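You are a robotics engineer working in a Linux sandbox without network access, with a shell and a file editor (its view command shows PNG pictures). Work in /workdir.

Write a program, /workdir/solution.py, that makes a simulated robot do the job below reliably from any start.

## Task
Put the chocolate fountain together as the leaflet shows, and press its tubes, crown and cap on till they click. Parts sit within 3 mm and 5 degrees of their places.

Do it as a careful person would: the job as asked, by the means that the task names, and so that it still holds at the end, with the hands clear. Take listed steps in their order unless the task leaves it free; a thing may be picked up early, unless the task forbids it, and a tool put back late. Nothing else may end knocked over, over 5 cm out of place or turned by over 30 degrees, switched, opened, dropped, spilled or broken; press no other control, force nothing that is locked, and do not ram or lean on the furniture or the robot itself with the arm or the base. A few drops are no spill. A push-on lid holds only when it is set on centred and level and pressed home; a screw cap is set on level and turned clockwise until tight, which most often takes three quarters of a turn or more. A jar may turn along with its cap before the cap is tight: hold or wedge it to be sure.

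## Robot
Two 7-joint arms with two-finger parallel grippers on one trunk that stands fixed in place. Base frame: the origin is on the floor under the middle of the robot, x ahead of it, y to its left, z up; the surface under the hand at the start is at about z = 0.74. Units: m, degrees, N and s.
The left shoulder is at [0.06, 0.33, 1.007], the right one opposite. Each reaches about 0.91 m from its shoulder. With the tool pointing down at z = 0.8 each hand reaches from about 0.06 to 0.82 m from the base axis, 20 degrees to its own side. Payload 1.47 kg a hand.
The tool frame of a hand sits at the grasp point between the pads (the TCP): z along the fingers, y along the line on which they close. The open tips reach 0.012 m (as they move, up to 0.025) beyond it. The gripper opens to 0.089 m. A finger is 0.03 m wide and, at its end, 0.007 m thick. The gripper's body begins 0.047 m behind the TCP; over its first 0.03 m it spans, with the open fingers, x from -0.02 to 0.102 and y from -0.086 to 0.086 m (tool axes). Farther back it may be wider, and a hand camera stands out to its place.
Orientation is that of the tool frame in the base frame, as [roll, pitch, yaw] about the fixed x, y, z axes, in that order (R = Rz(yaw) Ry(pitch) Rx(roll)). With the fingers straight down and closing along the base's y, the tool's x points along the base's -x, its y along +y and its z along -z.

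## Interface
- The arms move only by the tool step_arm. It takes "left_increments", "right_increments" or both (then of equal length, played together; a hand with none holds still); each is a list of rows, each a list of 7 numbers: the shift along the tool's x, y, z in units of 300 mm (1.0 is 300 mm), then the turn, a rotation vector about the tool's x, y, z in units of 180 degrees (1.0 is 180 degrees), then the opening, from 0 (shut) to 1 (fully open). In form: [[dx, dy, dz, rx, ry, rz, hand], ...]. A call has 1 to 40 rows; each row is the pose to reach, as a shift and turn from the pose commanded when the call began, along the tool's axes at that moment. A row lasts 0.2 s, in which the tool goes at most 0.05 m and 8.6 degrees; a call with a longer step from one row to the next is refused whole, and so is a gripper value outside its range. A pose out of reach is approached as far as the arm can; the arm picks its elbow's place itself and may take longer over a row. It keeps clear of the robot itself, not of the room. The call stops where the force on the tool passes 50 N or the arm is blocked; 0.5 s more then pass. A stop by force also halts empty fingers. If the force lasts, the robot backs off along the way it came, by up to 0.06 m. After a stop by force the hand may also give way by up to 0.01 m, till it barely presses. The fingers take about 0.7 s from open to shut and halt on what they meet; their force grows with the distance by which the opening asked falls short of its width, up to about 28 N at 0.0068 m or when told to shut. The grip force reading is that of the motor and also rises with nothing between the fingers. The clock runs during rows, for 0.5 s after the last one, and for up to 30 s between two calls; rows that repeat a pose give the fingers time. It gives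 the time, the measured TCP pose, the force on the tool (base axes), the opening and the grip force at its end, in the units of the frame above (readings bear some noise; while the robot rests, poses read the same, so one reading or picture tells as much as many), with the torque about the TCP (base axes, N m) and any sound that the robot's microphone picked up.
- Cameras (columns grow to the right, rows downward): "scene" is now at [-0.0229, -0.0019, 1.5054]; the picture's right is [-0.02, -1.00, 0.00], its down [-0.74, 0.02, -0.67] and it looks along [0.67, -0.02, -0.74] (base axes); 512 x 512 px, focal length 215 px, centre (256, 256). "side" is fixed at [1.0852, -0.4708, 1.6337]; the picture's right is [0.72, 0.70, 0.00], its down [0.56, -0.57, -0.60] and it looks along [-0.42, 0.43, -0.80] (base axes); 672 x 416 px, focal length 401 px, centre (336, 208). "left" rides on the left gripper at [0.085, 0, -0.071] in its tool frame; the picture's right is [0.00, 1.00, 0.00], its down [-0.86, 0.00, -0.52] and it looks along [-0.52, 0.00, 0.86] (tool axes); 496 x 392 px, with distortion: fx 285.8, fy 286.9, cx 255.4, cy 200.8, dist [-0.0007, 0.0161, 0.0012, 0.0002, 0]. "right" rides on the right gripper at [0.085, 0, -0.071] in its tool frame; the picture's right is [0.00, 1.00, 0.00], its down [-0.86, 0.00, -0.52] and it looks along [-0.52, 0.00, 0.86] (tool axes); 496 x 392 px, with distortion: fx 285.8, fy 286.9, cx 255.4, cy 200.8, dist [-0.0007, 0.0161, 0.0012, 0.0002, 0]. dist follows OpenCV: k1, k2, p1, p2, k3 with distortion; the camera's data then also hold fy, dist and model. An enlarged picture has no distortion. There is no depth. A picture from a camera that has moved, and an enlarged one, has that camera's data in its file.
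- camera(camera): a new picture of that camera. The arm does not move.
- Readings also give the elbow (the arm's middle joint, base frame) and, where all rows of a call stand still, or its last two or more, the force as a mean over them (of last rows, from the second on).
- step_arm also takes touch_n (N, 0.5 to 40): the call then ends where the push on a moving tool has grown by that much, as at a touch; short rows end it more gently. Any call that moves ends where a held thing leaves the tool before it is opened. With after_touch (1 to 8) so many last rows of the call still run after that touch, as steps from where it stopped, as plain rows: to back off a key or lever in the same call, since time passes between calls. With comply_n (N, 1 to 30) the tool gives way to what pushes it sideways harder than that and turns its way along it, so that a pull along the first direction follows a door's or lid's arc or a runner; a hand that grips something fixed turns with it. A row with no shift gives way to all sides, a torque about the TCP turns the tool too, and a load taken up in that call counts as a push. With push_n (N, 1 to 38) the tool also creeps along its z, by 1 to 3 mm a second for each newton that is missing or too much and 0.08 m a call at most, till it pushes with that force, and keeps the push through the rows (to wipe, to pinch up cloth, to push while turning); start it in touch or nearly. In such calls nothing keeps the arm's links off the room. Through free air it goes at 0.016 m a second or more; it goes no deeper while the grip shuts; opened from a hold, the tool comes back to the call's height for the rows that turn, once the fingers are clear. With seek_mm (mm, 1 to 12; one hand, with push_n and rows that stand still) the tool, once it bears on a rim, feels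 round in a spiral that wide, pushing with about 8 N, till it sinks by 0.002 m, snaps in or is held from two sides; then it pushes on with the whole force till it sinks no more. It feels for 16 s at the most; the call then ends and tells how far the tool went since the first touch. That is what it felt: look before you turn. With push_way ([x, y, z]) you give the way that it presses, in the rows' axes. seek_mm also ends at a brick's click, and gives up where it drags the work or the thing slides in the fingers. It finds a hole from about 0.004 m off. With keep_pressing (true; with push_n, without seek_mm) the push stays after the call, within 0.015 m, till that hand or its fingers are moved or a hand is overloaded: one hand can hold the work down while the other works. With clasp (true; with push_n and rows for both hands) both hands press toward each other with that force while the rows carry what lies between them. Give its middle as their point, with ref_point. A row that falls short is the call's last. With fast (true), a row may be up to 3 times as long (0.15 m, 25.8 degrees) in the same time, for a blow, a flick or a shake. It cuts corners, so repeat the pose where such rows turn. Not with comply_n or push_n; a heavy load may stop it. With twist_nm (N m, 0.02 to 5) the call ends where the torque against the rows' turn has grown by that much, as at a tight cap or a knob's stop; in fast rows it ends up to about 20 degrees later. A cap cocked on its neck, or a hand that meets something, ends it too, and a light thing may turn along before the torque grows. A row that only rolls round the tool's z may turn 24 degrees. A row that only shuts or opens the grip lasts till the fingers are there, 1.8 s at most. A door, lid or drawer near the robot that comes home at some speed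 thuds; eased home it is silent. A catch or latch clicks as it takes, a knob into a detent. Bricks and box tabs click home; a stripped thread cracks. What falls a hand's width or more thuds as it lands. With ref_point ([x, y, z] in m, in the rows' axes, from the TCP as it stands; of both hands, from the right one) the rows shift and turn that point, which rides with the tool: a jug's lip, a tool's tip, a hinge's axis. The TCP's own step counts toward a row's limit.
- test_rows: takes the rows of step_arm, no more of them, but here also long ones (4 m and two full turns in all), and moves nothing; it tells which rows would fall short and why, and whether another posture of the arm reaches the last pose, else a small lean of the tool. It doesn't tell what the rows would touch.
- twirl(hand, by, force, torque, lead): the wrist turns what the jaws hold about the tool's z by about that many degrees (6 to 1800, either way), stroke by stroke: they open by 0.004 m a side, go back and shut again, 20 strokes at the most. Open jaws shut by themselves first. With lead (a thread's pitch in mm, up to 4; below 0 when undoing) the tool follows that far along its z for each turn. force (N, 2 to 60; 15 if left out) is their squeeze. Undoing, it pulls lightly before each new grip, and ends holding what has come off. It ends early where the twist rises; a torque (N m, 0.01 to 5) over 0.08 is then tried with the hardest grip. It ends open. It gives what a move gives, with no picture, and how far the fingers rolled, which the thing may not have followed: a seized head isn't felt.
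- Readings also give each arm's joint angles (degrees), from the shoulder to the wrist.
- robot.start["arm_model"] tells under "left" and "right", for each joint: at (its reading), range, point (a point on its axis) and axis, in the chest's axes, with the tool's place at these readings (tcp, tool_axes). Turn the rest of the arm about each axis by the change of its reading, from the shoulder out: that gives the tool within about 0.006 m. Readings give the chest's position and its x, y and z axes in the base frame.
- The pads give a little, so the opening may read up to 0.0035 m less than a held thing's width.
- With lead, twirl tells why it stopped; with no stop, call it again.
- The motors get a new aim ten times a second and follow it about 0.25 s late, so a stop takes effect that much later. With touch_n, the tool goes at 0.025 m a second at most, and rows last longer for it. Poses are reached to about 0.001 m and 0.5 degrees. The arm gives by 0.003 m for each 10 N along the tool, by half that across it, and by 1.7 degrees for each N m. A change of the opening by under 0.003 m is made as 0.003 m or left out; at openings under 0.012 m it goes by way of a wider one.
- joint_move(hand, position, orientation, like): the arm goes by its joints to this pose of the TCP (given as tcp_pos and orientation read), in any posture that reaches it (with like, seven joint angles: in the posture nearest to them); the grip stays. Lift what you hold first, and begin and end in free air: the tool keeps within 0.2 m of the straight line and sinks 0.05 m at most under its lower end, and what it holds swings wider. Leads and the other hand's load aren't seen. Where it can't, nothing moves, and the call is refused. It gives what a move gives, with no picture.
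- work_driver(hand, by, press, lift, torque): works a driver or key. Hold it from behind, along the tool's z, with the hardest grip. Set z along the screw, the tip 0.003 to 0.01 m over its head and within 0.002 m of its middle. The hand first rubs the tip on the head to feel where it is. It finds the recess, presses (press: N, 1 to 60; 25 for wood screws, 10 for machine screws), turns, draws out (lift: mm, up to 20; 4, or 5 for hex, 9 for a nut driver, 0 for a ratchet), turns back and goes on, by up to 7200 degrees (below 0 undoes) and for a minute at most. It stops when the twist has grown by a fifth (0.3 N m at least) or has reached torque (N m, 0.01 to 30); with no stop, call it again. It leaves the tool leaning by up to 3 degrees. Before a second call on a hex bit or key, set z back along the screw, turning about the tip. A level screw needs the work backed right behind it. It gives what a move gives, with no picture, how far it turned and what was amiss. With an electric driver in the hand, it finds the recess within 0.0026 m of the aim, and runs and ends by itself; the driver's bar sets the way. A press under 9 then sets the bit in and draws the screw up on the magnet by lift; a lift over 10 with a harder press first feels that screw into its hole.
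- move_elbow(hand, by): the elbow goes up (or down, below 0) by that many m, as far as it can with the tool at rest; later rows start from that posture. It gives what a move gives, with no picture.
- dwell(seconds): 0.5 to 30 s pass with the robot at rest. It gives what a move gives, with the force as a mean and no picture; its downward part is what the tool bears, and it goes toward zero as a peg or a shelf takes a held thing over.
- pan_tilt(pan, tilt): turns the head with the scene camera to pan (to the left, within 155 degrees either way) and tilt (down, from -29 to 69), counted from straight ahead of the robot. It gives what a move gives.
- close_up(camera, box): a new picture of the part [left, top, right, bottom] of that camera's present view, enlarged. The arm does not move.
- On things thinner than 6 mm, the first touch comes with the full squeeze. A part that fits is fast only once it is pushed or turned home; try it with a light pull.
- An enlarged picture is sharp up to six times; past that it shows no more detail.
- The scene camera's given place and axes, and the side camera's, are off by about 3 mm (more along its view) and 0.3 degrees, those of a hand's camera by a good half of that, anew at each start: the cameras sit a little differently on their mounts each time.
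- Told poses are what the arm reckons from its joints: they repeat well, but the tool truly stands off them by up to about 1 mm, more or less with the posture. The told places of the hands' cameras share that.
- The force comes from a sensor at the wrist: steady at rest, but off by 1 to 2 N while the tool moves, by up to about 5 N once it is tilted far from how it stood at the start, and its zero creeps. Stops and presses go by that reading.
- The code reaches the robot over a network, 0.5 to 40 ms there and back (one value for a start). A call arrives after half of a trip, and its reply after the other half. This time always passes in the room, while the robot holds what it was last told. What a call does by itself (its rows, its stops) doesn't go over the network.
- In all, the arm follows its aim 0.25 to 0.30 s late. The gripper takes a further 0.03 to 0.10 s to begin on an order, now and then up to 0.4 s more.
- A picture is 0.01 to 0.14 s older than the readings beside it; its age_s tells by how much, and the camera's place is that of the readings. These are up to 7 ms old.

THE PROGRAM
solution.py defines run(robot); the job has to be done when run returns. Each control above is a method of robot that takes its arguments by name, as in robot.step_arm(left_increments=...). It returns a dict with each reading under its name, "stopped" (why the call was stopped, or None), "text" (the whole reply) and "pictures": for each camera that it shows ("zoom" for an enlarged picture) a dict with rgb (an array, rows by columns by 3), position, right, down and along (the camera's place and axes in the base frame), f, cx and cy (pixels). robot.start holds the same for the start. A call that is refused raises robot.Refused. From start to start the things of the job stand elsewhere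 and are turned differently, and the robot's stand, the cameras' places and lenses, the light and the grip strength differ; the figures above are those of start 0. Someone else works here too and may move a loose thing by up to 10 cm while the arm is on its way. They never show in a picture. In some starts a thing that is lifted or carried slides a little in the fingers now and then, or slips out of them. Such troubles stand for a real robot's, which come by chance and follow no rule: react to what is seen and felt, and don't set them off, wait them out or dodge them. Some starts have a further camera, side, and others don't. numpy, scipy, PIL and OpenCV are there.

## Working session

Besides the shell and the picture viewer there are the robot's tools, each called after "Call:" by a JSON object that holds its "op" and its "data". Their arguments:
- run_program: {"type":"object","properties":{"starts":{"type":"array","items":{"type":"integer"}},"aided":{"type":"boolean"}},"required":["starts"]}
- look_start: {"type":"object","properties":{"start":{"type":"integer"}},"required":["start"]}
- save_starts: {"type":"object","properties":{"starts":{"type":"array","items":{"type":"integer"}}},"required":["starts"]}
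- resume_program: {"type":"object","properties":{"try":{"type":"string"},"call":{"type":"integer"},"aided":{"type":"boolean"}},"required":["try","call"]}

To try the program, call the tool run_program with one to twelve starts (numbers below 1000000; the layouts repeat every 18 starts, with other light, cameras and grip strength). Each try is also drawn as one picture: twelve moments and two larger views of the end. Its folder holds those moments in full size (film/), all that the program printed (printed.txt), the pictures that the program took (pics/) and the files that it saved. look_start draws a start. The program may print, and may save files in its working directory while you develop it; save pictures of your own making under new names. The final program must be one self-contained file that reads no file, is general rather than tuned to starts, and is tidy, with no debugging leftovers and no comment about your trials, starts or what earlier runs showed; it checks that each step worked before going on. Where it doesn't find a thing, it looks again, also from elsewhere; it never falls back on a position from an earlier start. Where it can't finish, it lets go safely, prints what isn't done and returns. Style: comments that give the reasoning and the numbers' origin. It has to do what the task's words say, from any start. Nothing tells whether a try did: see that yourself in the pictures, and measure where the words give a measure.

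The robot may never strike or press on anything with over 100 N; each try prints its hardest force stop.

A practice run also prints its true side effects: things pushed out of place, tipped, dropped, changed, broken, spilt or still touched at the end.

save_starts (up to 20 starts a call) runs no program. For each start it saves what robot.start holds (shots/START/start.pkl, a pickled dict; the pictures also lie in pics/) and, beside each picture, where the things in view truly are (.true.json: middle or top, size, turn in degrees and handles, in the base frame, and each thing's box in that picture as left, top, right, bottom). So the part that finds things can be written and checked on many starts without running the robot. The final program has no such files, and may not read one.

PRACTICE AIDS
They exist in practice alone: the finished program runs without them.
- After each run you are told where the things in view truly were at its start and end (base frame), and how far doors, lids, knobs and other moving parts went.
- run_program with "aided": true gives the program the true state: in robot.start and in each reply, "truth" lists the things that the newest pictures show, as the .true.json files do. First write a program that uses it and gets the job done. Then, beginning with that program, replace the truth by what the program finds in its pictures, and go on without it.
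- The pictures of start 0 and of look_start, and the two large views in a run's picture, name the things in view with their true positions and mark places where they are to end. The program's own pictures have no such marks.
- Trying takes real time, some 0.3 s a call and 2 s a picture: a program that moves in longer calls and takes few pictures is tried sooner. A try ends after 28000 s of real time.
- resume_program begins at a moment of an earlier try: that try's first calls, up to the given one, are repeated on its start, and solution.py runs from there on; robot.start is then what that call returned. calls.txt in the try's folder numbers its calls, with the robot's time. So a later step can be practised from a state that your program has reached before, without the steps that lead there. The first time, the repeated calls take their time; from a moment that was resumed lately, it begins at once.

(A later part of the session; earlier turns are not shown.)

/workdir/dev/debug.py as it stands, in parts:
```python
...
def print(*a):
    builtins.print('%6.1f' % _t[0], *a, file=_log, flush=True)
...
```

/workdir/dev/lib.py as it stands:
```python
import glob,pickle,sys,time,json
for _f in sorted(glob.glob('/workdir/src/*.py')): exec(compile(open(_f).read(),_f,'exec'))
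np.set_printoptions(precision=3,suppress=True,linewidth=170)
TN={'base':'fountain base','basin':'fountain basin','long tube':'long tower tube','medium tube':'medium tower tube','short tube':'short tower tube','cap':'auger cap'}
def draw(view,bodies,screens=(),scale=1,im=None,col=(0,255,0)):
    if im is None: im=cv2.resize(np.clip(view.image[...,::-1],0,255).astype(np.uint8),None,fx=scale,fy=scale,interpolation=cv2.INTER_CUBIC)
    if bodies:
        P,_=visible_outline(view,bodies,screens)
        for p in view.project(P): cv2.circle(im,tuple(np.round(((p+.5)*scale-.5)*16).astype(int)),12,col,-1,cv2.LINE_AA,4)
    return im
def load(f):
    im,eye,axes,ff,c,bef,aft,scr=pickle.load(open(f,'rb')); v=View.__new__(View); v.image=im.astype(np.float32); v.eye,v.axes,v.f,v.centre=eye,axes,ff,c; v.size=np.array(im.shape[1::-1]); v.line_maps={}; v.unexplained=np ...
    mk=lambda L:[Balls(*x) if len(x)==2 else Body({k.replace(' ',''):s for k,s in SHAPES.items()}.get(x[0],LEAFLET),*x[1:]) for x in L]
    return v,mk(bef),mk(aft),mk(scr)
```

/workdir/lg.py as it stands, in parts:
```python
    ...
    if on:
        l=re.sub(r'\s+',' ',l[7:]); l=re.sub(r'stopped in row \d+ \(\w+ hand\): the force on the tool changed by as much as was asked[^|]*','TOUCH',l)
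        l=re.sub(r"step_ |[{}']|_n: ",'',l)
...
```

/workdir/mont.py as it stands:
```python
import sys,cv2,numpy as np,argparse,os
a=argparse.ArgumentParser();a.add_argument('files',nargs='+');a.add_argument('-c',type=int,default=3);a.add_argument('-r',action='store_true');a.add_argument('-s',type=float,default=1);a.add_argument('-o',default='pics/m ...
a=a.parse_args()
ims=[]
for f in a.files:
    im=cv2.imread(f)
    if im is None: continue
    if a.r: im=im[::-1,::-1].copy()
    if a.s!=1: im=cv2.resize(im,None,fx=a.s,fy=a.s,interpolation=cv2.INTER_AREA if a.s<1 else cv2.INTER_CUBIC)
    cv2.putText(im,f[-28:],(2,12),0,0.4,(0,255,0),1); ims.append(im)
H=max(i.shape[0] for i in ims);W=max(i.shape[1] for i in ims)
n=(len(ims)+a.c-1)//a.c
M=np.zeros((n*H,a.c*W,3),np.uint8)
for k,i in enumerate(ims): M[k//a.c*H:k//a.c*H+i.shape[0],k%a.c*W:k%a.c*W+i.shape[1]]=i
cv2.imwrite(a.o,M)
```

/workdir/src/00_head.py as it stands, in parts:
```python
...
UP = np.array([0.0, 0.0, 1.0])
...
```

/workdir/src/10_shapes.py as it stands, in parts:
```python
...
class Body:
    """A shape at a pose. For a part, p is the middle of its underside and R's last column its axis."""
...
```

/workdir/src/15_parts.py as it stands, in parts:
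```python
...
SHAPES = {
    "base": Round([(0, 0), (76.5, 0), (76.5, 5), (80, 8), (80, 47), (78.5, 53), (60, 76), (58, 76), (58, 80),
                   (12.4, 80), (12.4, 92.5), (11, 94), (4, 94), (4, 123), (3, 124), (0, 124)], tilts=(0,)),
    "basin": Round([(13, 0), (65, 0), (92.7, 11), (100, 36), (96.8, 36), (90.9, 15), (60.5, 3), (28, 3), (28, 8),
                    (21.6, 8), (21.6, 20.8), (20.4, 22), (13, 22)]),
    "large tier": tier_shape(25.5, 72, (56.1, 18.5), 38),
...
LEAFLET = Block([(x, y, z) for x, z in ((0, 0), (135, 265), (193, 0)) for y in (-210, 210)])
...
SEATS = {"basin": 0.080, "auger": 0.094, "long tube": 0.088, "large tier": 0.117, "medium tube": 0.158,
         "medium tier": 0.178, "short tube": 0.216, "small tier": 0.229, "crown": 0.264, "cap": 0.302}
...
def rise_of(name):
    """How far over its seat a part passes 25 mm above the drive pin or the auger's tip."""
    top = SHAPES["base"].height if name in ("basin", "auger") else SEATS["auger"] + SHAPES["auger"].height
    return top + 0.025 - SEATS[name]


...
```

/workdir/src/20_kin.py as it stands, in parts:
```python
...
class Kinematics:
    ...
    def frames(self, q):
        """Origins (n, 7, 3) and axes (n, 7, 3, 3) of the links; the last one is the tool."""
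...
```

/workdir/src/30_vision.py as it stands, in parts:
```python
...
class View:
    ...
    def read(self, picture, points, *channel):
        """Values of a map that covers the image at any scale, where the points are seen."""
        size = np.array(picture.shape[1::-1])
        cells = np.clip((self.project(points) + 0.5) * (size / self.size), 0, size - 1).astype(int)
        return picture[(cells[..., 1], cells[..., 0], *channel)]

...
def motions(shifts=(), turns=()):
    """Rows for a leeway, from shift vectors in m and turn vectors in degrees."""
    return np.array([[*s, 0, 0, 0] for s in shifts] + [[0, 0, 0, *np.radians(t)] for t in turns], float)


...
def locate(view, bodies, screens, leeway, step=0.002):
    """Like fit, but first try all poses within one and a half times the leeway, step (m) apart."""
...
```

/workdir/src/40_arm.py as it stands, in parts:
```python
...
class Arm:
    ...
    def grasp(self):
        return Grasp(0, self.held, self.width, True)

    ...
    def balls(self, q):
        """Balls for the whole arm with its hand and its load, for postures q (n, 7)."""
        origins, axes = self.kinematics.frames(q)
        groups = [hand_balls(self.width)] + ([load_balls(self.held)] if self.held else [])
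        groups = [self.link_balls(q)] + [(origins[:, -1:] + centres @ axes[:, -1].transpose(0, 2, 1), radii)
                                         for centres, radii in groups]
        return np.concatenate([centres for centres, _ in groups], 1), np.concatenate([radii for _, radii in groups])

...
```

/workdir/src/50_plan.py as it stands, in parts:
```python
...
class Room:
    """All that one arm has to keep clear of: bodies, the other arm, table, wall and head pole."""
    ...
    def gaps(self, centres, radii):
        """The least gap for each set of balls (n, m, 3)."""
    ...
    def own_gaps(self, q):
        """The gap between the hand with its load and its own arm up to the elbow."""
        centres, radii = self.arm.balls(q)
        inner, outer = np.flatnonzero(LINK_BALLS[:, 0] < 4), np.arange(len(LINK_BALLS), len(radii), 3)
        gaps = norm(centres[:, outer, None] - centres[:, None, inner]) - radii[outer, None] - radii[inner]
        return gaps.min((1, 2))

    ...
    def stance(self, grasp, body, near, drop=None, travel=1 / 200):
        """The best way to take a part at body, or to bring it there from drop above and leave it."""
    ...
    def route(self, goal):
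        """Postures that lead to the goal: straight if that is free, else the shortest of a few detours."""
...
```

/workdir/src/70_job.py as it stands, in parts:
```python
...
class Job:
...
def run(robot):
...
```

```bash
cd /workdir && python3 mont.py -c 3 -s 0.55 runs/018_start4/v034*.jpg runs/018_start4/v046*.jpg runs/018_start4/v048*.jpg runs/018_start4/v050*.jpg runs/018_start4/v053*.jpg runs/018_start4/v056*.jpg; sed -n '263,300p' runs/018_start4/log.txt | sed -E 's/the force on the tool changed by as much as was asked[^|]*/TOUCH/; s/ +/ /g' | cut -c1-200
```

```text
 455.6 #208 joint l dq 3 p [218.7 -85.9 873.6] F [-0.1 -0.1 -0.5] w 62.7 [5 19 79 129 -52 63 114] 
 455.6 v61 measure longtube share 0.59 n 254 shift [-0.1 -0.5 0.0] turn 0.5
 456.5 #210 joint l dq 3 p [218.6 -85.7 873.4] F [-0.4 -0.1 -0.7] w 62.7 [5 18 79 129 -52 62 114] 
 460.3 #211 step_ l [-0.1 0.5 60.4] {'touch_n': 5} p [244.6 -82.0 818.6] F [-0.2 -0.1 -0.8] w 62.7 
 460.3 v62 measure longtube share 0.55 n 181 shift [-0.5 0.1 0.0] turn 0.1
 462.0 #213 step_ l [-0.0 -1.1 27.4] {'touch_n': 5} p [256.5 -78.3 794.1] F [-0.4 -0.1 -0.6] w 62.7 
 463.0 #214 step_ l [-0.3 0.5 12.0] {'touch_n': 5} p [261.4 -78.0 783.1] F [-0.4 0.1 -0.5] w 62.7 
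 464.9 #215 step_ l [0.0 0.0 0.0] p [261.4 -78.1 783.2] F [-0.4 0.0 -0.4] w 48.9 
 466.9 #216 step_ l [34.4 -6.7 -71.9] p [261.4 -78.3 864.0] F [-0.5 -0.2 -1.6] w 48.9 
 466.9 v63 see_load longtube share 0.60 n 172 shift [0.5 -0.1 -0.4] turn 0.4
 466.9 v64 see_load longtube share 0.62 n 172 shift [0.5 -0.1 -0.4] turn 0.5
 466.9 == put long tube
 478.1 #218 joint l dq 4 p [346.0 -132.7 979.2] F [-0.2 -0.3 -1.4] w 48.9 [-24 39 90 113 -29 53 112] 
 479.8 #219 joint l dq 35 p [565.1 21.0 1214.8] F [-0.2 -0.6 -1.4] w 48.9 [-55 43 96 96 24 51 96] 
 481.4 #220 joint l dq 4 p [578.2 66.1 1155.8] F [0.0 -0.4 -1.4] w 48.9 [-52 61 102 93 -12 61 121] 
 481.4 v65 see_load longtube share 0.69 n 172 shift [-0.2 -0.2 0.5] turn 0.3
 481.4 v66 see_load longtube share 0.68 n 172 shift [-0.2 -0.2 0.5] turn 0.5
 481.4 v67 fountain_error base share 0.73 n 369 shift [-0.5 0.0 1.1] turn 0.0
 482.5 #223 step_ l [4.1 -0.2 2.0] p [578.3 65.8 1151.6] F [-0.4 -0.2 -1.4] w 48.9 
 491.5 #224 step_ l [184.0 -2.6 106.0] {'touch_n': 5} p [577.6 65.7 938.7] F [-0.3 -0.4 -1.4] w 48.9 
 491.5 v68 see_load longtube share 0.73 n 172 shift [0.2 0.1 -0.0] turn 0.1
 491.5 v69 see_load longtube share 0.72 n 172 shift [0.2 0.1 -0.0] turn 0.1
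 491.5 v70 fountain_error base share 0.66 n 104 shift [-1.0 -1.7 -0.5] turn 0.0
 492.8 #227 step_ l [5.9 -0.8 4.7] {'touch_n': 5} p [576.8 64.8 931.5] F [-0.3 -0.4 -1.3] w 48.9 
 493.7 #228 step_ l [7.1 -0.1 4.3] {'touch_n': 5} p [576.8 64.7 923.3] F [-0.4 -0.4 -1.4] w 48.9 
 495.4 #229 step_ l [19.2 -0.1 11.0] {'touch_n': 5} p [576.8 64.4 906.1] F [-0.4 -0.6 0.1] w 48.9 stopped in row 1 (left hand): TOUCH
 495.4 == press
 496.5 #230 step_ l [1.7 -0.0 1.0] p [576.8 64.1 906.1] F [-0.7 -0.5 3.3] w 48.9 
 497.6 #231 step_ l [1.7 -0.1 1.0] p [576.8 64.1 906.1] F [-1.6 0.3 6.6] w 48.9 
 498.8 #232 step_ l [1.8 -0.3 0.9] p [576.7 64.3 906.0] F [-1.8 -0.6 9.4] w 48.9 
 499.9 #233 step_ l [1.7 -0.3 1.0] p [576.8 64.2 905.9] F [-2.3 0.8 12.5] w 48.9 
 501.0 #234 step_ l [1.9 -0.4 0.8] p [576.7 64.4 905.8] F [-1.3 -0.4 15.3] w 48.9 
 502.2 #235 step_ l [1.8 -0.2 1.0] p [576.9 64.4 905.6] F [-1.8 -0.2 17.7] w 48.3 
 503.3 #236 step_ l [1.8 -0.3 0.9] p [576.9 64.4 905.5] F [-1.9 0.1 19.7] w 48.3 
 504.4 #237 step_ l [1.8 -0.4 0.9] p [576.2 64.5 904.5] F [-1.0 -0.4 20.9] w 48.3 heard: snap
 505.4 #238 step_ l [-9.1 0.3 -5.1] p [576.2 64.4 904.6] F [1.5 -2.5 5.5] w 48.3 
 505.4 == let_go
 506.9 #239 step_ l [0.0 0.0 0.0] p [576.2 64.4 904.6] F [-0.5 -0.6 -0.4] w 60.0 
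```

View /workdir/pics/m.png

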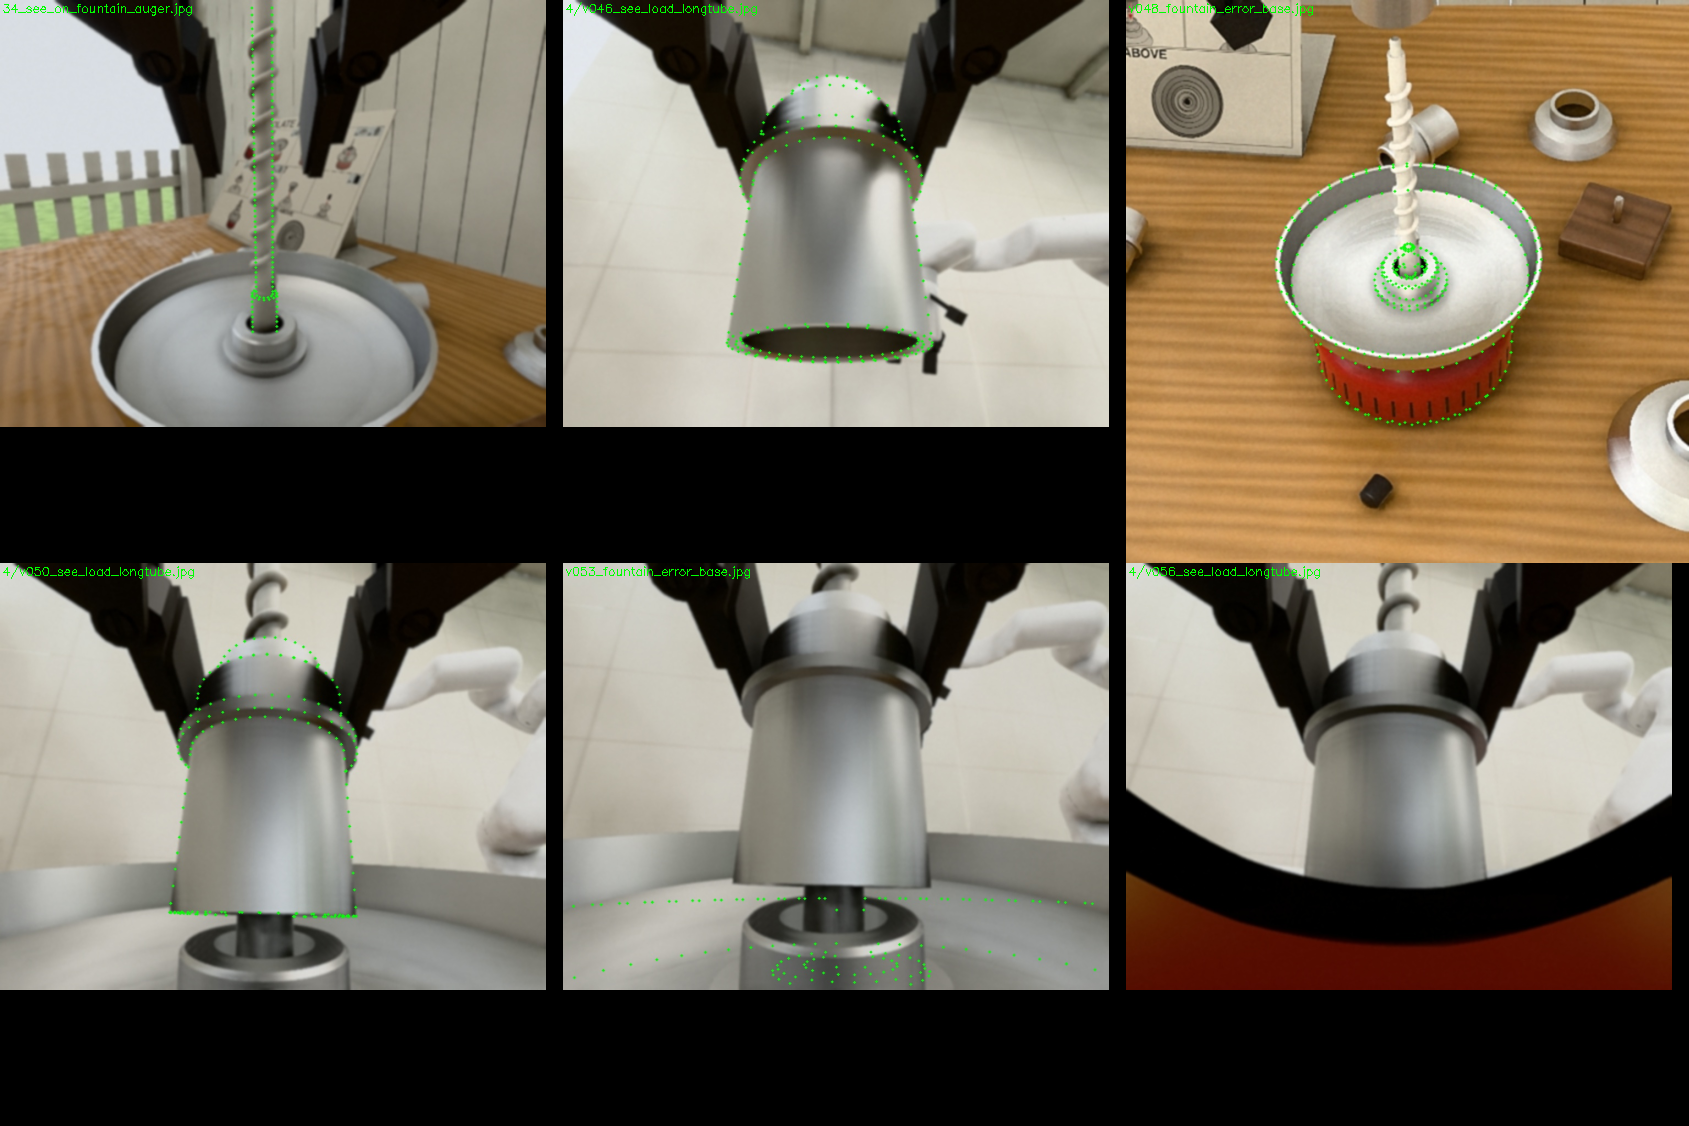

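```bash
cd /workdir && grep -nE 'fountain_error|seek_mm|== p[iu]' runs/018_start3/log.txt | sed -E 's/ +/ /g' | cut -c1-130 | head -60; grep -c 'dq [1-9][0-9]' runs/018_start*/log.txt
```

```text
19: 63.9 v4 fountain_error base share 0.74 n 213 shift [0.4 0.4 -0.7] turn 0.0
23: 74.4 v5 fountain_error base share 0.72 n 226 shift [-0.8 -0.3 0.2] turn 0.0
24: 74.4 == pick basin
38: 101.6 == put basin
43: 112.9 v12 fountain_error base share 0.73 n 114 shift [0.6 -0.1 -0.7] turn 0.0
48: 116.2 v15 fountain_error base share 0.47 n 12 shift [-0.2 -0.1 0.0] turn 0.0
56: 123.2 == pick auger
71: 149.9 == put auger
76: 164.2 v23 fountain_error base share 0.77 n 144 shift [0.1 0.0 -0.5] turn 0.0
81: 167.0 v26 fountain_error base share 0.66 n 151 shift [-0.3 0.8 0.2] turn 0.0
85: 174.1 #80 step_ l [0.0 0.0 0.0] {'push_n': 8, 'seek_mm': 4} p [610.3 -24.2 907.8] F [0.1 1.0 -1.5] w 17.7 the left tool went s
99: 193.4 v0 fountain_error base share 0.72 n 368 shift [-5.9 10.4 0.3] turn 0.0
100: 193.4 v0 fountain_error base share 0.72 n 368 shift [-5.9 10.4 0.3] turn 0.0
112: 193.4 == pick long tube
128: 220.9 == put long tube
134: 234.6 v39 fountain_error base share 0.75 n 367 shift [-0.1 -0.1 0.3] turn 0.0
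139: 245.7 v42 fountain_error base share 0.53 n 27 shift [-0.5 0.3 -0.4] turn 0.0
157: 262.7 == pick large tier
177: 305.2 == put large tier
182: 308.8 v51 fountain_error base share 0.77 n 518 shift [0.0 -0.4 0.4] turn 0.0
187: 318.7 v54 fountain_error base share 0.53 n 14 shift [0.4 0.2 0.3] turn 0.0
195: 325.7 == pick medium tube
210: 352.8 == put medium tube
216: 366.1 v62 fountain_error base share 0.81 n 530 shift [0.0 -0.4 0.4] turn 0.0
221: 373.5 v65 fountain_error base share 0.64 n 102 shift [0.3 -0.2 0.4] turn 0.0
241: 393.2 == pick medium tier
259: 430.2 == put medium tier
264: 443.0 v73 fountain_error base share 0.82 n 670 shift [-0.5 -0.3 0.7] turn 0.0
269: 450.4 v76 fountain_error base share 0.62 n 160 shift [-0.2 -1.2 -0.1] turn 0.0
277: 457.6 == pick short tube
295: 493.5 == put short tube
301: 507.5 v84 fountain_error base share 0.85 n 171 shift [-0.2 1.0 0.3] turn 0.0
306: 512.6 v87 fountain_error base share 0.71 n 86 shift [0.5 1.7 1.0] turn 0.0
323: 528.5 == pick small tier
343: 567.4 == put small tier
348: 580.0 v96 fountain_error base share 0.80 n 735 shift [-0.8 -1.0 1.0] turn 0.0
353: 585.4 v99 fountain_error base share 0.58 n 208 shift [-0.2 -1.8 0.8] turn 0.0
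361: 592.3 == pick crown
375: 622.3 == put crown
380: 625.2 v107 fountain_error base share 0.79 n 663 shift [-0.8 0.8 1.2] turn 0.0
385: 628.6 v110 fountain_error base share 0.48 n 274 shift [-0.2 0.4 -0.1] turn 0.0
396: 645.6 v112 fountain_error base share 0.71 n 505 shift [-0.1 -0.3 1.4] turn 0.0
397: 645.6 v113 fountain_error base share 0.60 n 430 shift [-0.3 0.0 1.1] turn 0.0
412: 664.2 == pick cap
418: 673.7 v0 fountain_error base share 0.76 n 768 shift [-0.2 0.4 1.3] turn 0.0
422: 673.7 == pick cap
440: 744.2 == put cap
446: 759.7 v119 fountain_error base share 0.72 n 768 shift [-0.1 0.4 1.2] turn 0.0
451: 762.5 v122 fountain_error base share 0.68 n 384 shift [0.6 0.2 0.5] turn 0.0
462: 778.6 v124 fountain_error base share 0.65 n 576 shift [0.2 0.2 0.3] turn 0.0
463: 778.6 v125 fountain_error base share 0.65 n 479 shift [0.1 0.4 0.7] turn 0.0
runs/018_start0/log.txt:0
runs/018_start1/log.txt:2
runs/018_start2/log.txt:0
runs/018_start3/log.txt:2
runs/018_start4/log.txt:3
runs/018_start5/log.txt:4
```

```bash
cd /workdir && sed -n '62,93p' runs/018_start3/log.txt | sed -E 's/the force on the tool changed by as much as was asked[^|]*/TOUCH/; s/ +/ /g' | cut -c1-420;  python3 mont.py -c 3 -s 0.55 runs/018_start3/v025*.jpg runs/018_start3/v026*.jpg runs/018_start3/v029*.jpg; grep -h -B1 -A1 'dq [1-9][0-9]' runs/018_start[135]/log.txt | sed -E 's/F \[[^]]*\]//; s/ +/ /g' | cut -c1-150
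```

```text
 140.8 #61 joint l dq 2 p [630.9 -184.3 907.8] F [0.4 0.0 -0.9] w 30.4 [64 49 -24 74 -30 34 -107] 
 143.7 #62 step_ l [-0.7 0.3 60.2] {'touch_n': 5} p [674.4 -183.6 865.8] F [-0.3 -0.1 -1.4] w 30.4 
 143.7 v18 measure auger share 0.56 n 108 shift [0.0 0.2 0.0] turn 0.0
 145.4 #64 step_ l [0.7 -0.3 27.8] {'touch_n': 5} p [693.3 -184.0 846.0] F [-0.5 0.2 -1.6] w 30.4 
 146.5 #65 step_ l [-0.1 0.1 12.4] {'touch_n': 5} p [702.9 -184.5 837.5] F [-0.2 -0.2 -1.3] w 30.4 
 147.8 #66 step_ l [0.0 0.0 0.0] p [702.8 -183.5 837.7] F [0.0 0.0 -0.3] w 17.7 
 149.9 #67 step_ l [-56.9 0.1 -56.3] p [702.6 -183.4 917.0] F [-0.4 -0.3 -1.1] w 17.7 
 149.9 v19 see_load auger share 0.69 n 84 shift [-0.8 0.4 -0.0] turn 0.1
 149.9 v20 see_load auger share 0.68 n 86 shift [0.3 0.4 -0.1] turn 0.6
 149.9 == put auger
 162.1 #69 joint l dq 2 p [648.8 -160.9 1118.3] F [-0.7 0.7 -1.9] w 17.7 [66 46 -29 52 -34 59 -94] 
 164.2 #70 joint l dq 3 p [610.7 -23.7 963.4] F [-0.5 0.6 -3.0] w 17.7 [68 38 -31 81 -30 64 -83] 
 164.2 v21 see_load auger share 0.58 n 85 shift [0.1 0.6 -0.4] turn 0.1
 164.2 v22 see_load auger share 0.63 n 86 shift [2.4 2.3 -0.7] turn 1.5
 164.2 v23 fountain_error base share 0.77 n 144 shift [0.1 0.0 -0.5] turn 0.0
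 166.2 #73 step_ l [4.4 0.1 1.6] p [609.0 -24.4 958.4] F [-0.1 0.5 -3.0] w 17.7 
 167.0 #74 step_ l [0.3 -0.4 0.0] {'touch_n': 5} p [609.5 -24.9 958.0] F [-0.3 1.0 -2.9] w 17.7 
 167.0 v24 see_load auger share 0.62 n 86 shift [0.2 0.1 -0.3] turn 0.0
 167.0 v25 see_load auger share 0.60 n 86 shift [0.5 0.3 -0.3] turn 0.2
 167.0 v26 fountain_error base share 0.66 n 151 shift [-0.3 0.8 0.2] turn 0.0
 168.3 #77 step_ l [5.7 1.1 5.0] {'touch_n': 5} p [608.2 -24.1 950.5] F [-0.2 1.2 -2.8] w 17.7 
 169.2 #78 step_ l [5.8 -0.3 5.7] {'touch_n': 5} p [608.4 -24.3 942.2] F [-0.7 1.3 -2.9] w 17.7 
 171.0 #79 step_ l [27.3 -0.3 26.1] {'touch_n': 5} p [609.6 -23.7 919.3] F [1.3 0.8 -3.7] w 17.7 stopped in row 1 (left hand): TOUCH
 174.1 #80 step_ l [0.0 0.0 0.0] {'push_n': 8, 'seek_mm': 4} p [610.3 -24.2 907.8] F [0.1 1.0 -1.5] w 17.7 the left tool went since the first touch: [0.0008, -0.0004, -0.0101] | stopped in row 4 (left hand): it sank and bears again, or is held from two sides; the commanded pose is now the measured one
 174.1 v27 see_load auger share 0.52 n 77 shift [-0.2 0.0 0.3] turn 0.1
 174.1 v28 see_load auger share 0.52 n 77 shift [-0.1 0.1 0.3] turn 0.2
 174.1 == let_go
 175.5 #82 step_ l [0.0 0.0 0.0] p [610.3 -24.1 907.7] F [-0.3 1.1 -2.3] w 29.5 
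 177.2 #83 step_ l [0.0 -0.0 -100.0] p [554.9 -71.9 975.8] F [-0.2 0.9 -2.7] w 29.5 
 177.2 v29 see_on_fountain auger share 0.43 n 142 shift [0.3 -0.5 3.5] turn 1.7
 177.2 v30 see_on_fountain auger share 0.40 n 140 shift [6.8 4.6 0.0] turn 6.8
 177.2 !! SETBACK in put the auger doesn't sit in its place
 381.2 #185 joint l dq 1 p [517.0 -103.8 1083.4] w 71.7 [48 16 3 85 -24 63 -49] 
 382.6 #186 joint l dq 10 p [564.1 171.6 1135.0] w 71.7 [31 -2 -7 97 -17 71 -55] 
 384.2 #187 joint l dq 1 p [476.8 384.6 1158.1] w 71.7 [-4 -20 1 109 -8 78 -61] 
--
 446.5 #221 joint l dq 1 p [486.0 411.0 1174.2] w 71.7 [-7 -18 4 106 -16 78 -65] 
 447.8 #222 joint l dq 10 p [605.4 206.8 1168.9] w 71.7 [5 2 19 92 -31 71 -62] 
 449.2 #223 joint l dq 0 p [600.4 -80.1 1132.4] w 71.7 [37 22 14 76 -46 64 -60] 
--
 187.9 #85 joint l dq 2 p [598.8 146.8 1026.4] w 29.5 [46 18 -19 89 -25 75 -78] 
 189.9 #86 joint l dq 12 p [551.5 325.1 1081.9] w 29.5 [34 0 -26 100 -16 79 -78] 
 192.2 #87 joint l dq 0 p [448.1 441.5 1129.8] w 29.5 [-4 -19 -7 111 -8 82 -78] 
--
 729.0 #368 joint l dq 0 p [851.5 89.8 994.0] w 30.1 [-22 66 64 73 10 9 -37] 
 730.6 #369 joint l dq 12 p [751.4 162.0 825.3] w 30.1 [-43 76 65 106 -2 -13 -56] 
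 732.1 #370 joint l dq 4 p [604.8 184.2 804.3] w 30.1 [-64 86 71 139 6 -35 -96] 
--
 364.6 #150 joint r dq 2 p [492.7 196.3 1071.2] w 49.7 [-15 57 95 101 -93 54 108] 
 366.1 #151 joint r dq 16 p [586.3 94.5 1299.3] w 49.7 [-28 47 103 82 -61 45 127] 
 367.6 #152 joint r dq 11 p [543.7 49.0 1158.2] w 49.7 [-30 56 99 80 -27 70 135] 
 367.6 v36 see_load longtube share 0.64 n 202 shift [-0.3 0.2 -0.0] turn 0.1
--
 424.0 == put large tier
 435.0 #188 joint r dq 12 p [657.1 -180.7 1093.2] w 58.4 [-59 76 92 91 5 57 121] 
 436.3 #189 joint r dq 5 p [544.1 51.6 1129.3] w 58.4 [-35 59 97 90 -21 59 129] 
--
 487.3 #215 joint r dq 1 p [675.3 14.7 986.6] w 43.7 [-34 68 80 92 -22 32 82] 
 489.4 #216 joint r dq 29 p [663.4 -37.7 1170.0] w 43.7 [-45 59 87 92 39 41 76] 
 490.6 #217 joint r dq 4 p [547.3 39.0 1137.5] w 43.7 [-42 66 94 98 13 48 98] 
```

View /workdir/pics/m.png

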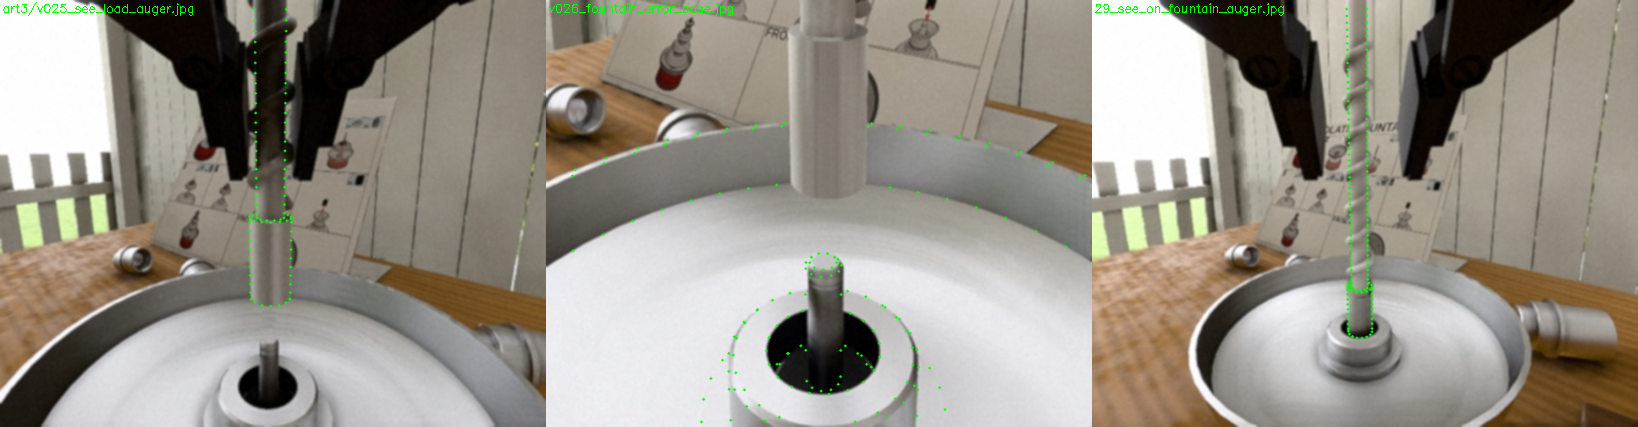

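```bash
cd /workdir && grep -h 'see_on_fountain' runs/01[78]_start*/log.txt | awk '{print $4, $6, $8, $10, $11, $12, $14, ($2=="v0"?"HEAD":"")}' | sort | awk '{a[$1]=a[$1] " | " $2 " " $6 " " $7 " " $8} END {for (k in a) print k, a[k]}' | tr -d ']'; cat > /tmp/a.py <<'E'
exec(open('/workdir/dev/lib.py').read())
order=list(SEATS)
for i,n in enumerate(order[:-1]):
    out=[]
    for f in sorted(glob.glob('runs/018*/v*see_on_fountain_%s.jpg'%n.replace(' ',''))):
        v,b,a,s=load(f[:f.index('_see')]+'.pkl'); m=order[i+1]
        seat=Body(SHAPES[m],b[0].p+(SEATS[m]-SEATS[n])*UP,np.eye(3))
        (h,),sh=locate(v,[seat],s+b,motions(np.diag([0.0007, 0.0007, 0.002]), np.eye(3)[:2]))
        out.append(round(sh,2))
    print('absent',order[i+1],*out)
E
python3 /tmp/a.py
```

```text
crown  | 0.14 -0.3 0.4 HEAD | 0.17 -0.4 0.1 HEAD | 0.19 -15.5 21.3 HEAD | 0.22 -16.4 23.5 HEAD | 0.76 1.6 0.0  | 0.80 0.8 0.2  | 0.83 1.0 0.3  | 0.86 1.8 0.4 
cap  | 0.40 0.8 0.9  | 0.43 0.3 0.4  | 0.62 -0.7 0.2  | 0.66 0.3 0.6 
basin  | 0.82 0.9 0.1  | 0.84 -0.5 0.2  | 0.87 -0.4 0.1  | 0.88 -0.2 0.1  | 0.89 -0.2 0.1 HEAD | 0.91 0.1 0.1 
mediumtier  | 0.78 1.3 0.1  | 0.78 1.1 0.1  | 0.90 0.1 0.1  | 0.92 0.6 0.3  | 0.94 1.3 0.3 
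auger  | 0.09 -3.6 2.6 HEAD | 0.09 2.6 2.0 HEAD | 0.14 -18.6 15.2 HEAD | 0.15 -17.5 14.2 HEAD | 0.34 -1.7 0.2  | 0.35 -6.6 11.4  | 0.40 0.0 6.8  | 0.43 3.5 1.7  | 0.44 -0.9 1.1  | 0.45 1.4 0.2 HEAD | 0.49 -0.4 0.3  | 0.49 0.4 0.3 HEAD | 0.54 -1.1 0.2  | 0.58 0.6 0.1 
mediumtube  | 0.53 2.8 0.1  | 0.65 0.7 0.1  | 0.73 0.7 0.4  | 0.80 -0.6 0.0  | 0.81 0.7 0.1 
shorttube  | 0.66 1.0 0.2  | 0.74 0.5 0.3  | 0.75 1.1 0.4  | 0.76 1.2 0.4  | 0.78 0.8 0.4 
smalltier  | 0.13 -0.8 0.7 HEAD | 0.18 1.4 0.5 HEAD | 0.23 -2.3 1.0 HEAD | 0.23 -2.4 1.1 HEAD | 0.23 -1.7 0.8 HEAD | 0.25 -2.5 1.0 HEAD | 0.25 -18.6 25.4 HEAD | 0.26 -11.0 25.2 HEAD | 0.27 -13.7 24.1 HEAD | 0.31 -12.2 25.6 HEAD | 0.34 -11.3 26.4 HEAD | 0.35 -13.6 26.6 HEAD | 0.83 0.8 0.0  | 0.91 0.6 0.4  | 0.92 1.1 0.1  | 0.93 0.4 0.3 
longtube  | 0.09 0.0 0.2 HEAD | 0.20 -16.5 14.9 HEAD | 0.72 -0.6 0.3  | 0.77 0.1 0.1  | 0.79 0.8 0.3  | 0.83 0.3 0.1  | 0.86 -0.9 0.4  | 0.87 -0.1 0.2 
largetier  | 0.19 -0.8 0.7 HEAD | 0.20 0.1 0.2 HEAD | 0.22 2.6 0.9 HEAD | 0.23 -20.0 5.4 HEAD | 0.23 -0.7 0.7 HEAD | 0.23 -0.8 0.8 HEAD | 0.23 -1.4 18.9 HEAD | 0.25 -5.5 19.3 HEAD | 0.25 -5.2 17.0 HEAD | 0.26 -3.7 17.2 HEAD | 0.27 2.5 1.2 HEAD | 0.27 -5.1 21.2 HEAD | 0.76 1.5 0.2  | 0.79 2.7 0.4  | 0.88 -0.2 0.0  | 0.90 1.1 0.3  | 0.91 0.1 0.4 
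absent auger 0.12 0.13 0.13 0.12 0.12
absent long tube 0.12 0.11 0.08 0.11 0.08 0.13 0.08 0.14
absent large tier 0.14 0.2 0.15 0.15 0.11 0.13
absent medium tube 0.18 0.19 0.12 0.04 0.09
absent medium tier 0.11 0.05 0.15 0.09 0.05
absent short tube 0.06 0.11 0.06 0.07 0.07
absent small tier 0.07 0.06 0.08 0.07 0.05
absent crown 0.27 0.06 0.13 0.16
absent cap 0.33 0.15 0.19 0.19
```

```bash
cd /workdir && cat t_plan.py par.sh; cat src/20_kin.py | sed -n 1,92p
```

```text
import sys; args=sys.argv[1:]; sys.argv=['x']
exec(open('t_survey.py').read().split("if __name__")[0])
def job_of(st):
    job=Job(Rb); job.arms=parked(); job.scene=S=Scene(Rb,job.arms)
    F,S.table=pickle.load(open(f'pics/found_{st}.pkl','rb')); S.wall=S.table[0,1]-.14
    S.things={k:Body(SHAPES.get(k,LEAFLET),*v) for k,v in F.items()}; return job,S
def show(p): g=p.grasp; return '%s%.0f%s %.0f'%(p.arm.hand[0],np.degrees(np.arctan2(g.held.axis[0],-g.held.axis[2])),'' if g.fits else '*',p.cost)
if __name__=='__main__':
  for st in args:
    job,S=job_of(st); out=[]; t0=time.time()
    def pick(n,aside=False):
        t=time.time(); plan,place=job.plan(n,aside); out.append('%s %s%s%s'%(n[:3],show(plan),' ->%s%s'%(place.centre[:2].round(2),'up' if place.axis[2]>.9 else '') if place else '',' (%.0fs)'%(time.time()-t) if time.time()-t>8 else ''))
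        S.things[n]=place or S.seat(n); return None,place
    job.pick=pick; job.set_down=lambda *a:None
    try:
        job.make_room()
        for n in SEATS:
            if pick(n)[1]: pick(n)
    except Setback as e: out.append('!! %s'%e)
    print(int(st)%18,'%.0fs'%(time.time()-t0),'; '.join(out),flush=True)
export OMP_NUM_THREADS=1 OPENBLAS_NUM_THREADS=1
python3 $1 108 110 112 114 116 118 120 122 124 > /tmp/a.txt 2>&1 &
python3 $1 109 111 113 115 117 119 121 123 125 > /tmp/b.txt 2>&1; wait; cat /tmp/a.txt /tmp/b.txt


# ---------------------------------------------------------------------------------------------
# Arm kinematics
# ---------------------------------------------------------------------------------------------

# Modified Denavit-Hartenberg rows (twist in degrees, length, offset) from the shoulder to the TCP.
# They are the distances between the joint axes that robot.start["arm_model"] lists.
LINKS = ((0, 0, 0), (-90, 0, 0), (90, 0, 0.293), (90, 0.0525, 0), (90, 0.0775, 0.3425), (90, 0, 0),
         (-90, 0.076, 0.247))


def link_turn(index, q):
    """Rotation from one link to the next, for an array of joint angles in radians."""
    twist = np.full_like(q, np.radians(LINKS[index][0]))
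    c, s, ct, st = np.cos(q), np.sin(q), np.cos(twist), np.sin(twist)
    return np.stack([c, -s, 0 * c, ct * s, ct * c, -st, st * s, st * c, ct], -1).reshape(q.shape + (3, 3))


class Kinematics:
    """Forward and closed-form inverse kinematics of one arm; angles are in degrees, as read."""

    def __init__(self, start, hand):
        model = start["arm_model"][hand]
        self.shoulder = np.array(start["chest position"]) + model["point"][0]
        self.low, self.high = np.array(model["range"]).T
        # The left arm reads its roll joints mirrored, and both read the elbow as a bend.
        mirror = np.sign(model["axis"][0][2])
        self.sign = np.array([mirror, 1, mirror, -1, mirror, 1, mirror])
        self.zero = np.array([0, 0, 0, 180, 0, 0, 0])

    def frames(self, q):
        """Origins (n, 7, 3) and axes (n, 7, 3, 3) of the links; the last one is the tool."""
        q = np.radians(np.atleast_2d(q) - self.zero) * self.sign
        p, R = np.tile(self.shoulder, (len(q), 1)), np.tile(np.eye(3), (len(q), 1, 1))
        origins, axes = [], []
        for i, (_, length, offset) in enumerate(LINKS):
            p = p + length * R[:, :, 0]
            R = R @ link_turn(i, q[:, i])
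            p = p + offset * R[:, :, 2]
            origins.append(p)
            axes.append(R)
        return np.stack(origins, 1), np.stack(axes, 1)

    def follow(self, q, p, R):
        """The postures (5, n, 7) on straight moves from q to the poses p, R.

        On such moves the robot turns its joints as little as it can, which foretells the elbow to 4 mm.
        """
        path = []
        for share in (1 / 4, 1 / 3, 1 / 2, 1, 1):
            origins, axes = self.frames(q)
            hinges = axes[..., 2] * self.sign[:, None]
            slopes = np.concatenate([np.cross(hinges, origins[:, -1:] - origins), hinges], -1)
            error = np.hstack([p - origins[:, -1], np.cross(axes[:, -1], R, axis=1).sum(-1) / 2])
            normal = slopes.transpose(0, 2, 1) @ slopes + 1e-5 * np.eye(6)
            q = q + share * np.degrees(slopes @ np.linalg.solve(normal, error[..., None]))[..., 0]
            path.append(q)

    def postures(self, p, R, rolls):
        """All postures for tool poses p (n, 3), R (n, 3, 3) with the last joint at rolls (n, m).

        The last joint fixes the wrist point, whose distance from the shoulder fixes the elbow.
        The forearm then has two places and the shoulder two ways to give each of them.
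        The result is (n, 4 m, 7), NaN where there is no posture within the joints' ranges.
        """
        q7 = np.radians(rolls) * self.sign[6]
        R6 = R[:, None] @ np.swapaxes(link_turn(6, q7), -1, -2)
        wrist = (p - LINKS[6][2] * R[:, :, 2])[:, None] - LINKS[6][1] * R6[..., 0] - self.shoulder
        (_, _, d3), (_, a4, _), (_, a5, d5) = LINKS[2:5]
        upper, fore = np.hypot(d3, a4), np.hypot(d5, a5)
        found = []
        with np.errstate(invalid="ignore"):
            inner = np.arccos((upper ** 2 + fore ** 2 - norm(wrist) ** 2) / (2 * upper * fore))
            q4 = inner - np.arctan2(a4, d3) - np.arctan2(a5, d5)
            # The line from shoulder to wrist: its parts along and across the forearm.
            along = d5 + a4 * np.sin(q4) - d3 * np.cos(q4)
            aside = a5 + a4 * np.cos(q4) + d3 * np.sin(q4)
            w = np.einsum("nmij,nmi->nmj", R6, wrist)
            spread = np.arccos(along / np.hypot(w[..., 0], w[..., 1]))
            for q6 in np.arctan2(w[..., 0], w[..., 1]) + np.stack([spread, -spread]):
                q5 = np.arctan2(w[..., 2] / aside, (w[..., 0] * np.cos(q6) - w[..., 1] * np.sin(q6)) / aside)
                R3 = R6 @ np.swapaxes(link_turn(3, q4) @ link_turn(4, q5) @ link_turn(5, q6), -1, -2)
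                for s in (1, -1):
                    q1 = np.arctan2(s * R3[..., 1, 2], s * R3[..., 0, 2])
                    q2 = s * np.arccos(np.clip(R3[..., 2, 2], -1, 1))
                    q3 = np.arctan2(s * R3[..., 2, 1], -s * R3[..., 2, 0])
                    found.append(np.stack([q1, q2, q3, q4, q5, q6, q7], -1))
            q = (np.degrees(np.concatenate(found, 1)) * self.sign + self.zero + 180) % 360 - 180
            q[~((q >= self.low) & (q <= self.high)).all(-1)] = np.nan
        return q
```

```bash
cd /workdir && cat > t_state.py <<'E'
import sys; ARGS=sys.argv[1:]; sys.argv=['x']
exec(open('t_plan.py').read().split("if __name__=='__main__':\n  for")[0])
def states(run):
    f=open('runs/%s_start%s/states.pkl'%tuple(run.split('_')),'rb'); out=[]
    while True:
        try: out.append(pickle.load(f))
        except EOFError: return out
def job_at(s):
    job=Job(Rb); S=job.scene; S.table=s[3]; S.wall=S.table[0,1]-.14; S.fitted=s[4]
    S.things={k:Body(SHAPES.get(k,LEAFLET),*v) for k,v in s[2].items()}
    for a,(q,w,l,h) in zip(job.arms,s[6]):
        a.q,a.width,a.load=q,w,l; a.held=h and Body(SHAPES[l],*h); o,x=a.kinematics.frames(q); a.p,a.R=o[0,-1],x[0,-1]
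    return job,S
E
cat > /tmp/a.py <<'E'
exec(open('t_state.py').read())
_d=Room.detour; cnt=[]
def d(self,*a):
    r=_d(self,*a); cnt.append(len(r) if r else 0); return r
Room.detour=d
for s in states('018_3'):
    if s[0]=='put':
        job,S=job_at(s); arm=[a for a in job.arms if a.load][0]; t=time.time()
        room=job.room(arm); st=room.stance(arm.grasp(),S.seat(arm.load),arm.q,rise_of(arm.load)); t1=time.time(); cnt.clear()
        p=room.route(st.first); e=np.array([arm.q,st.first]); c,r=arm.balls(e)
        print(arm.load,'%.1f %.1f'%(t1-t,time.time()-t1),cnt,len(p),room.gaps(c,r),room.own_gaps(e),room.gaps(c[:,:3],r[:3]))
E
python3 /tmp/a.py
```

```text
basin 0.0 7.3 [0, 0, 0, 0, 0, 0] 2 [0.039 0.005] [0.269 0.238] [0.039 0.039]
auger 0.0 9.9 [0, 0, 0, 0, 0, 0, 3, 3, 3, 3, 3, 3] 3 [0.039 0.017] [0.276 0.264] [0.039 0.039]
long tube 0.0 8.9 [0, 0, 0, 0, 0, 0, 3, 3, 3, 3, 3, 3] 3 [0.039 0.005] [0.262 0.229] [0.039 0.039]
large tier 0.0 0.2 [4, 3, 3, 3, 3, 3] 3 [0.021 0.005] [0.254 0.234] [0.039 0.039]
medium tube 0.0 8.5 [0, 0, 0, 0, 0, 0, 4, 5, 3, 3, 3, 3] 3 [0.039 0.005] [0.253 0.178] [0.039 0.039]
medium tier 0.0 8.1 [0, 0, 0, 0, 0, 0, 3, 3, 3, 3, 3, 3] 3 [0.039 0.005] [0.255 0.225] [0.039 0.039]
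short tube 0.0 8.2 [0, 0, 0, 0, 0, 0, 3, 3, 3, 3, 3, 3] 3 [0.039 0.005] [0.257 0.178] [0.039 0.039]
small tier 0.0 8.6 [0, 0, 0, 0, 0, 0, 3, 3, 3, 3, 3, 3] 3 [0.039 0.005] [0.258 0.234] [0.039 0.039]
crown 0.0 0.1 [3, 3, 3, 3, 3, 3] 3 [0.039 0.005] [0.234 0.237] [0.039 0.039]
cap 0.0 9.6 [0, 0, 0, 0, 0, 0, 4, 3, 4, 4, 4, 3] 3 [0.012 0.016] [0.221 0.243] [0.039 0.039]
```

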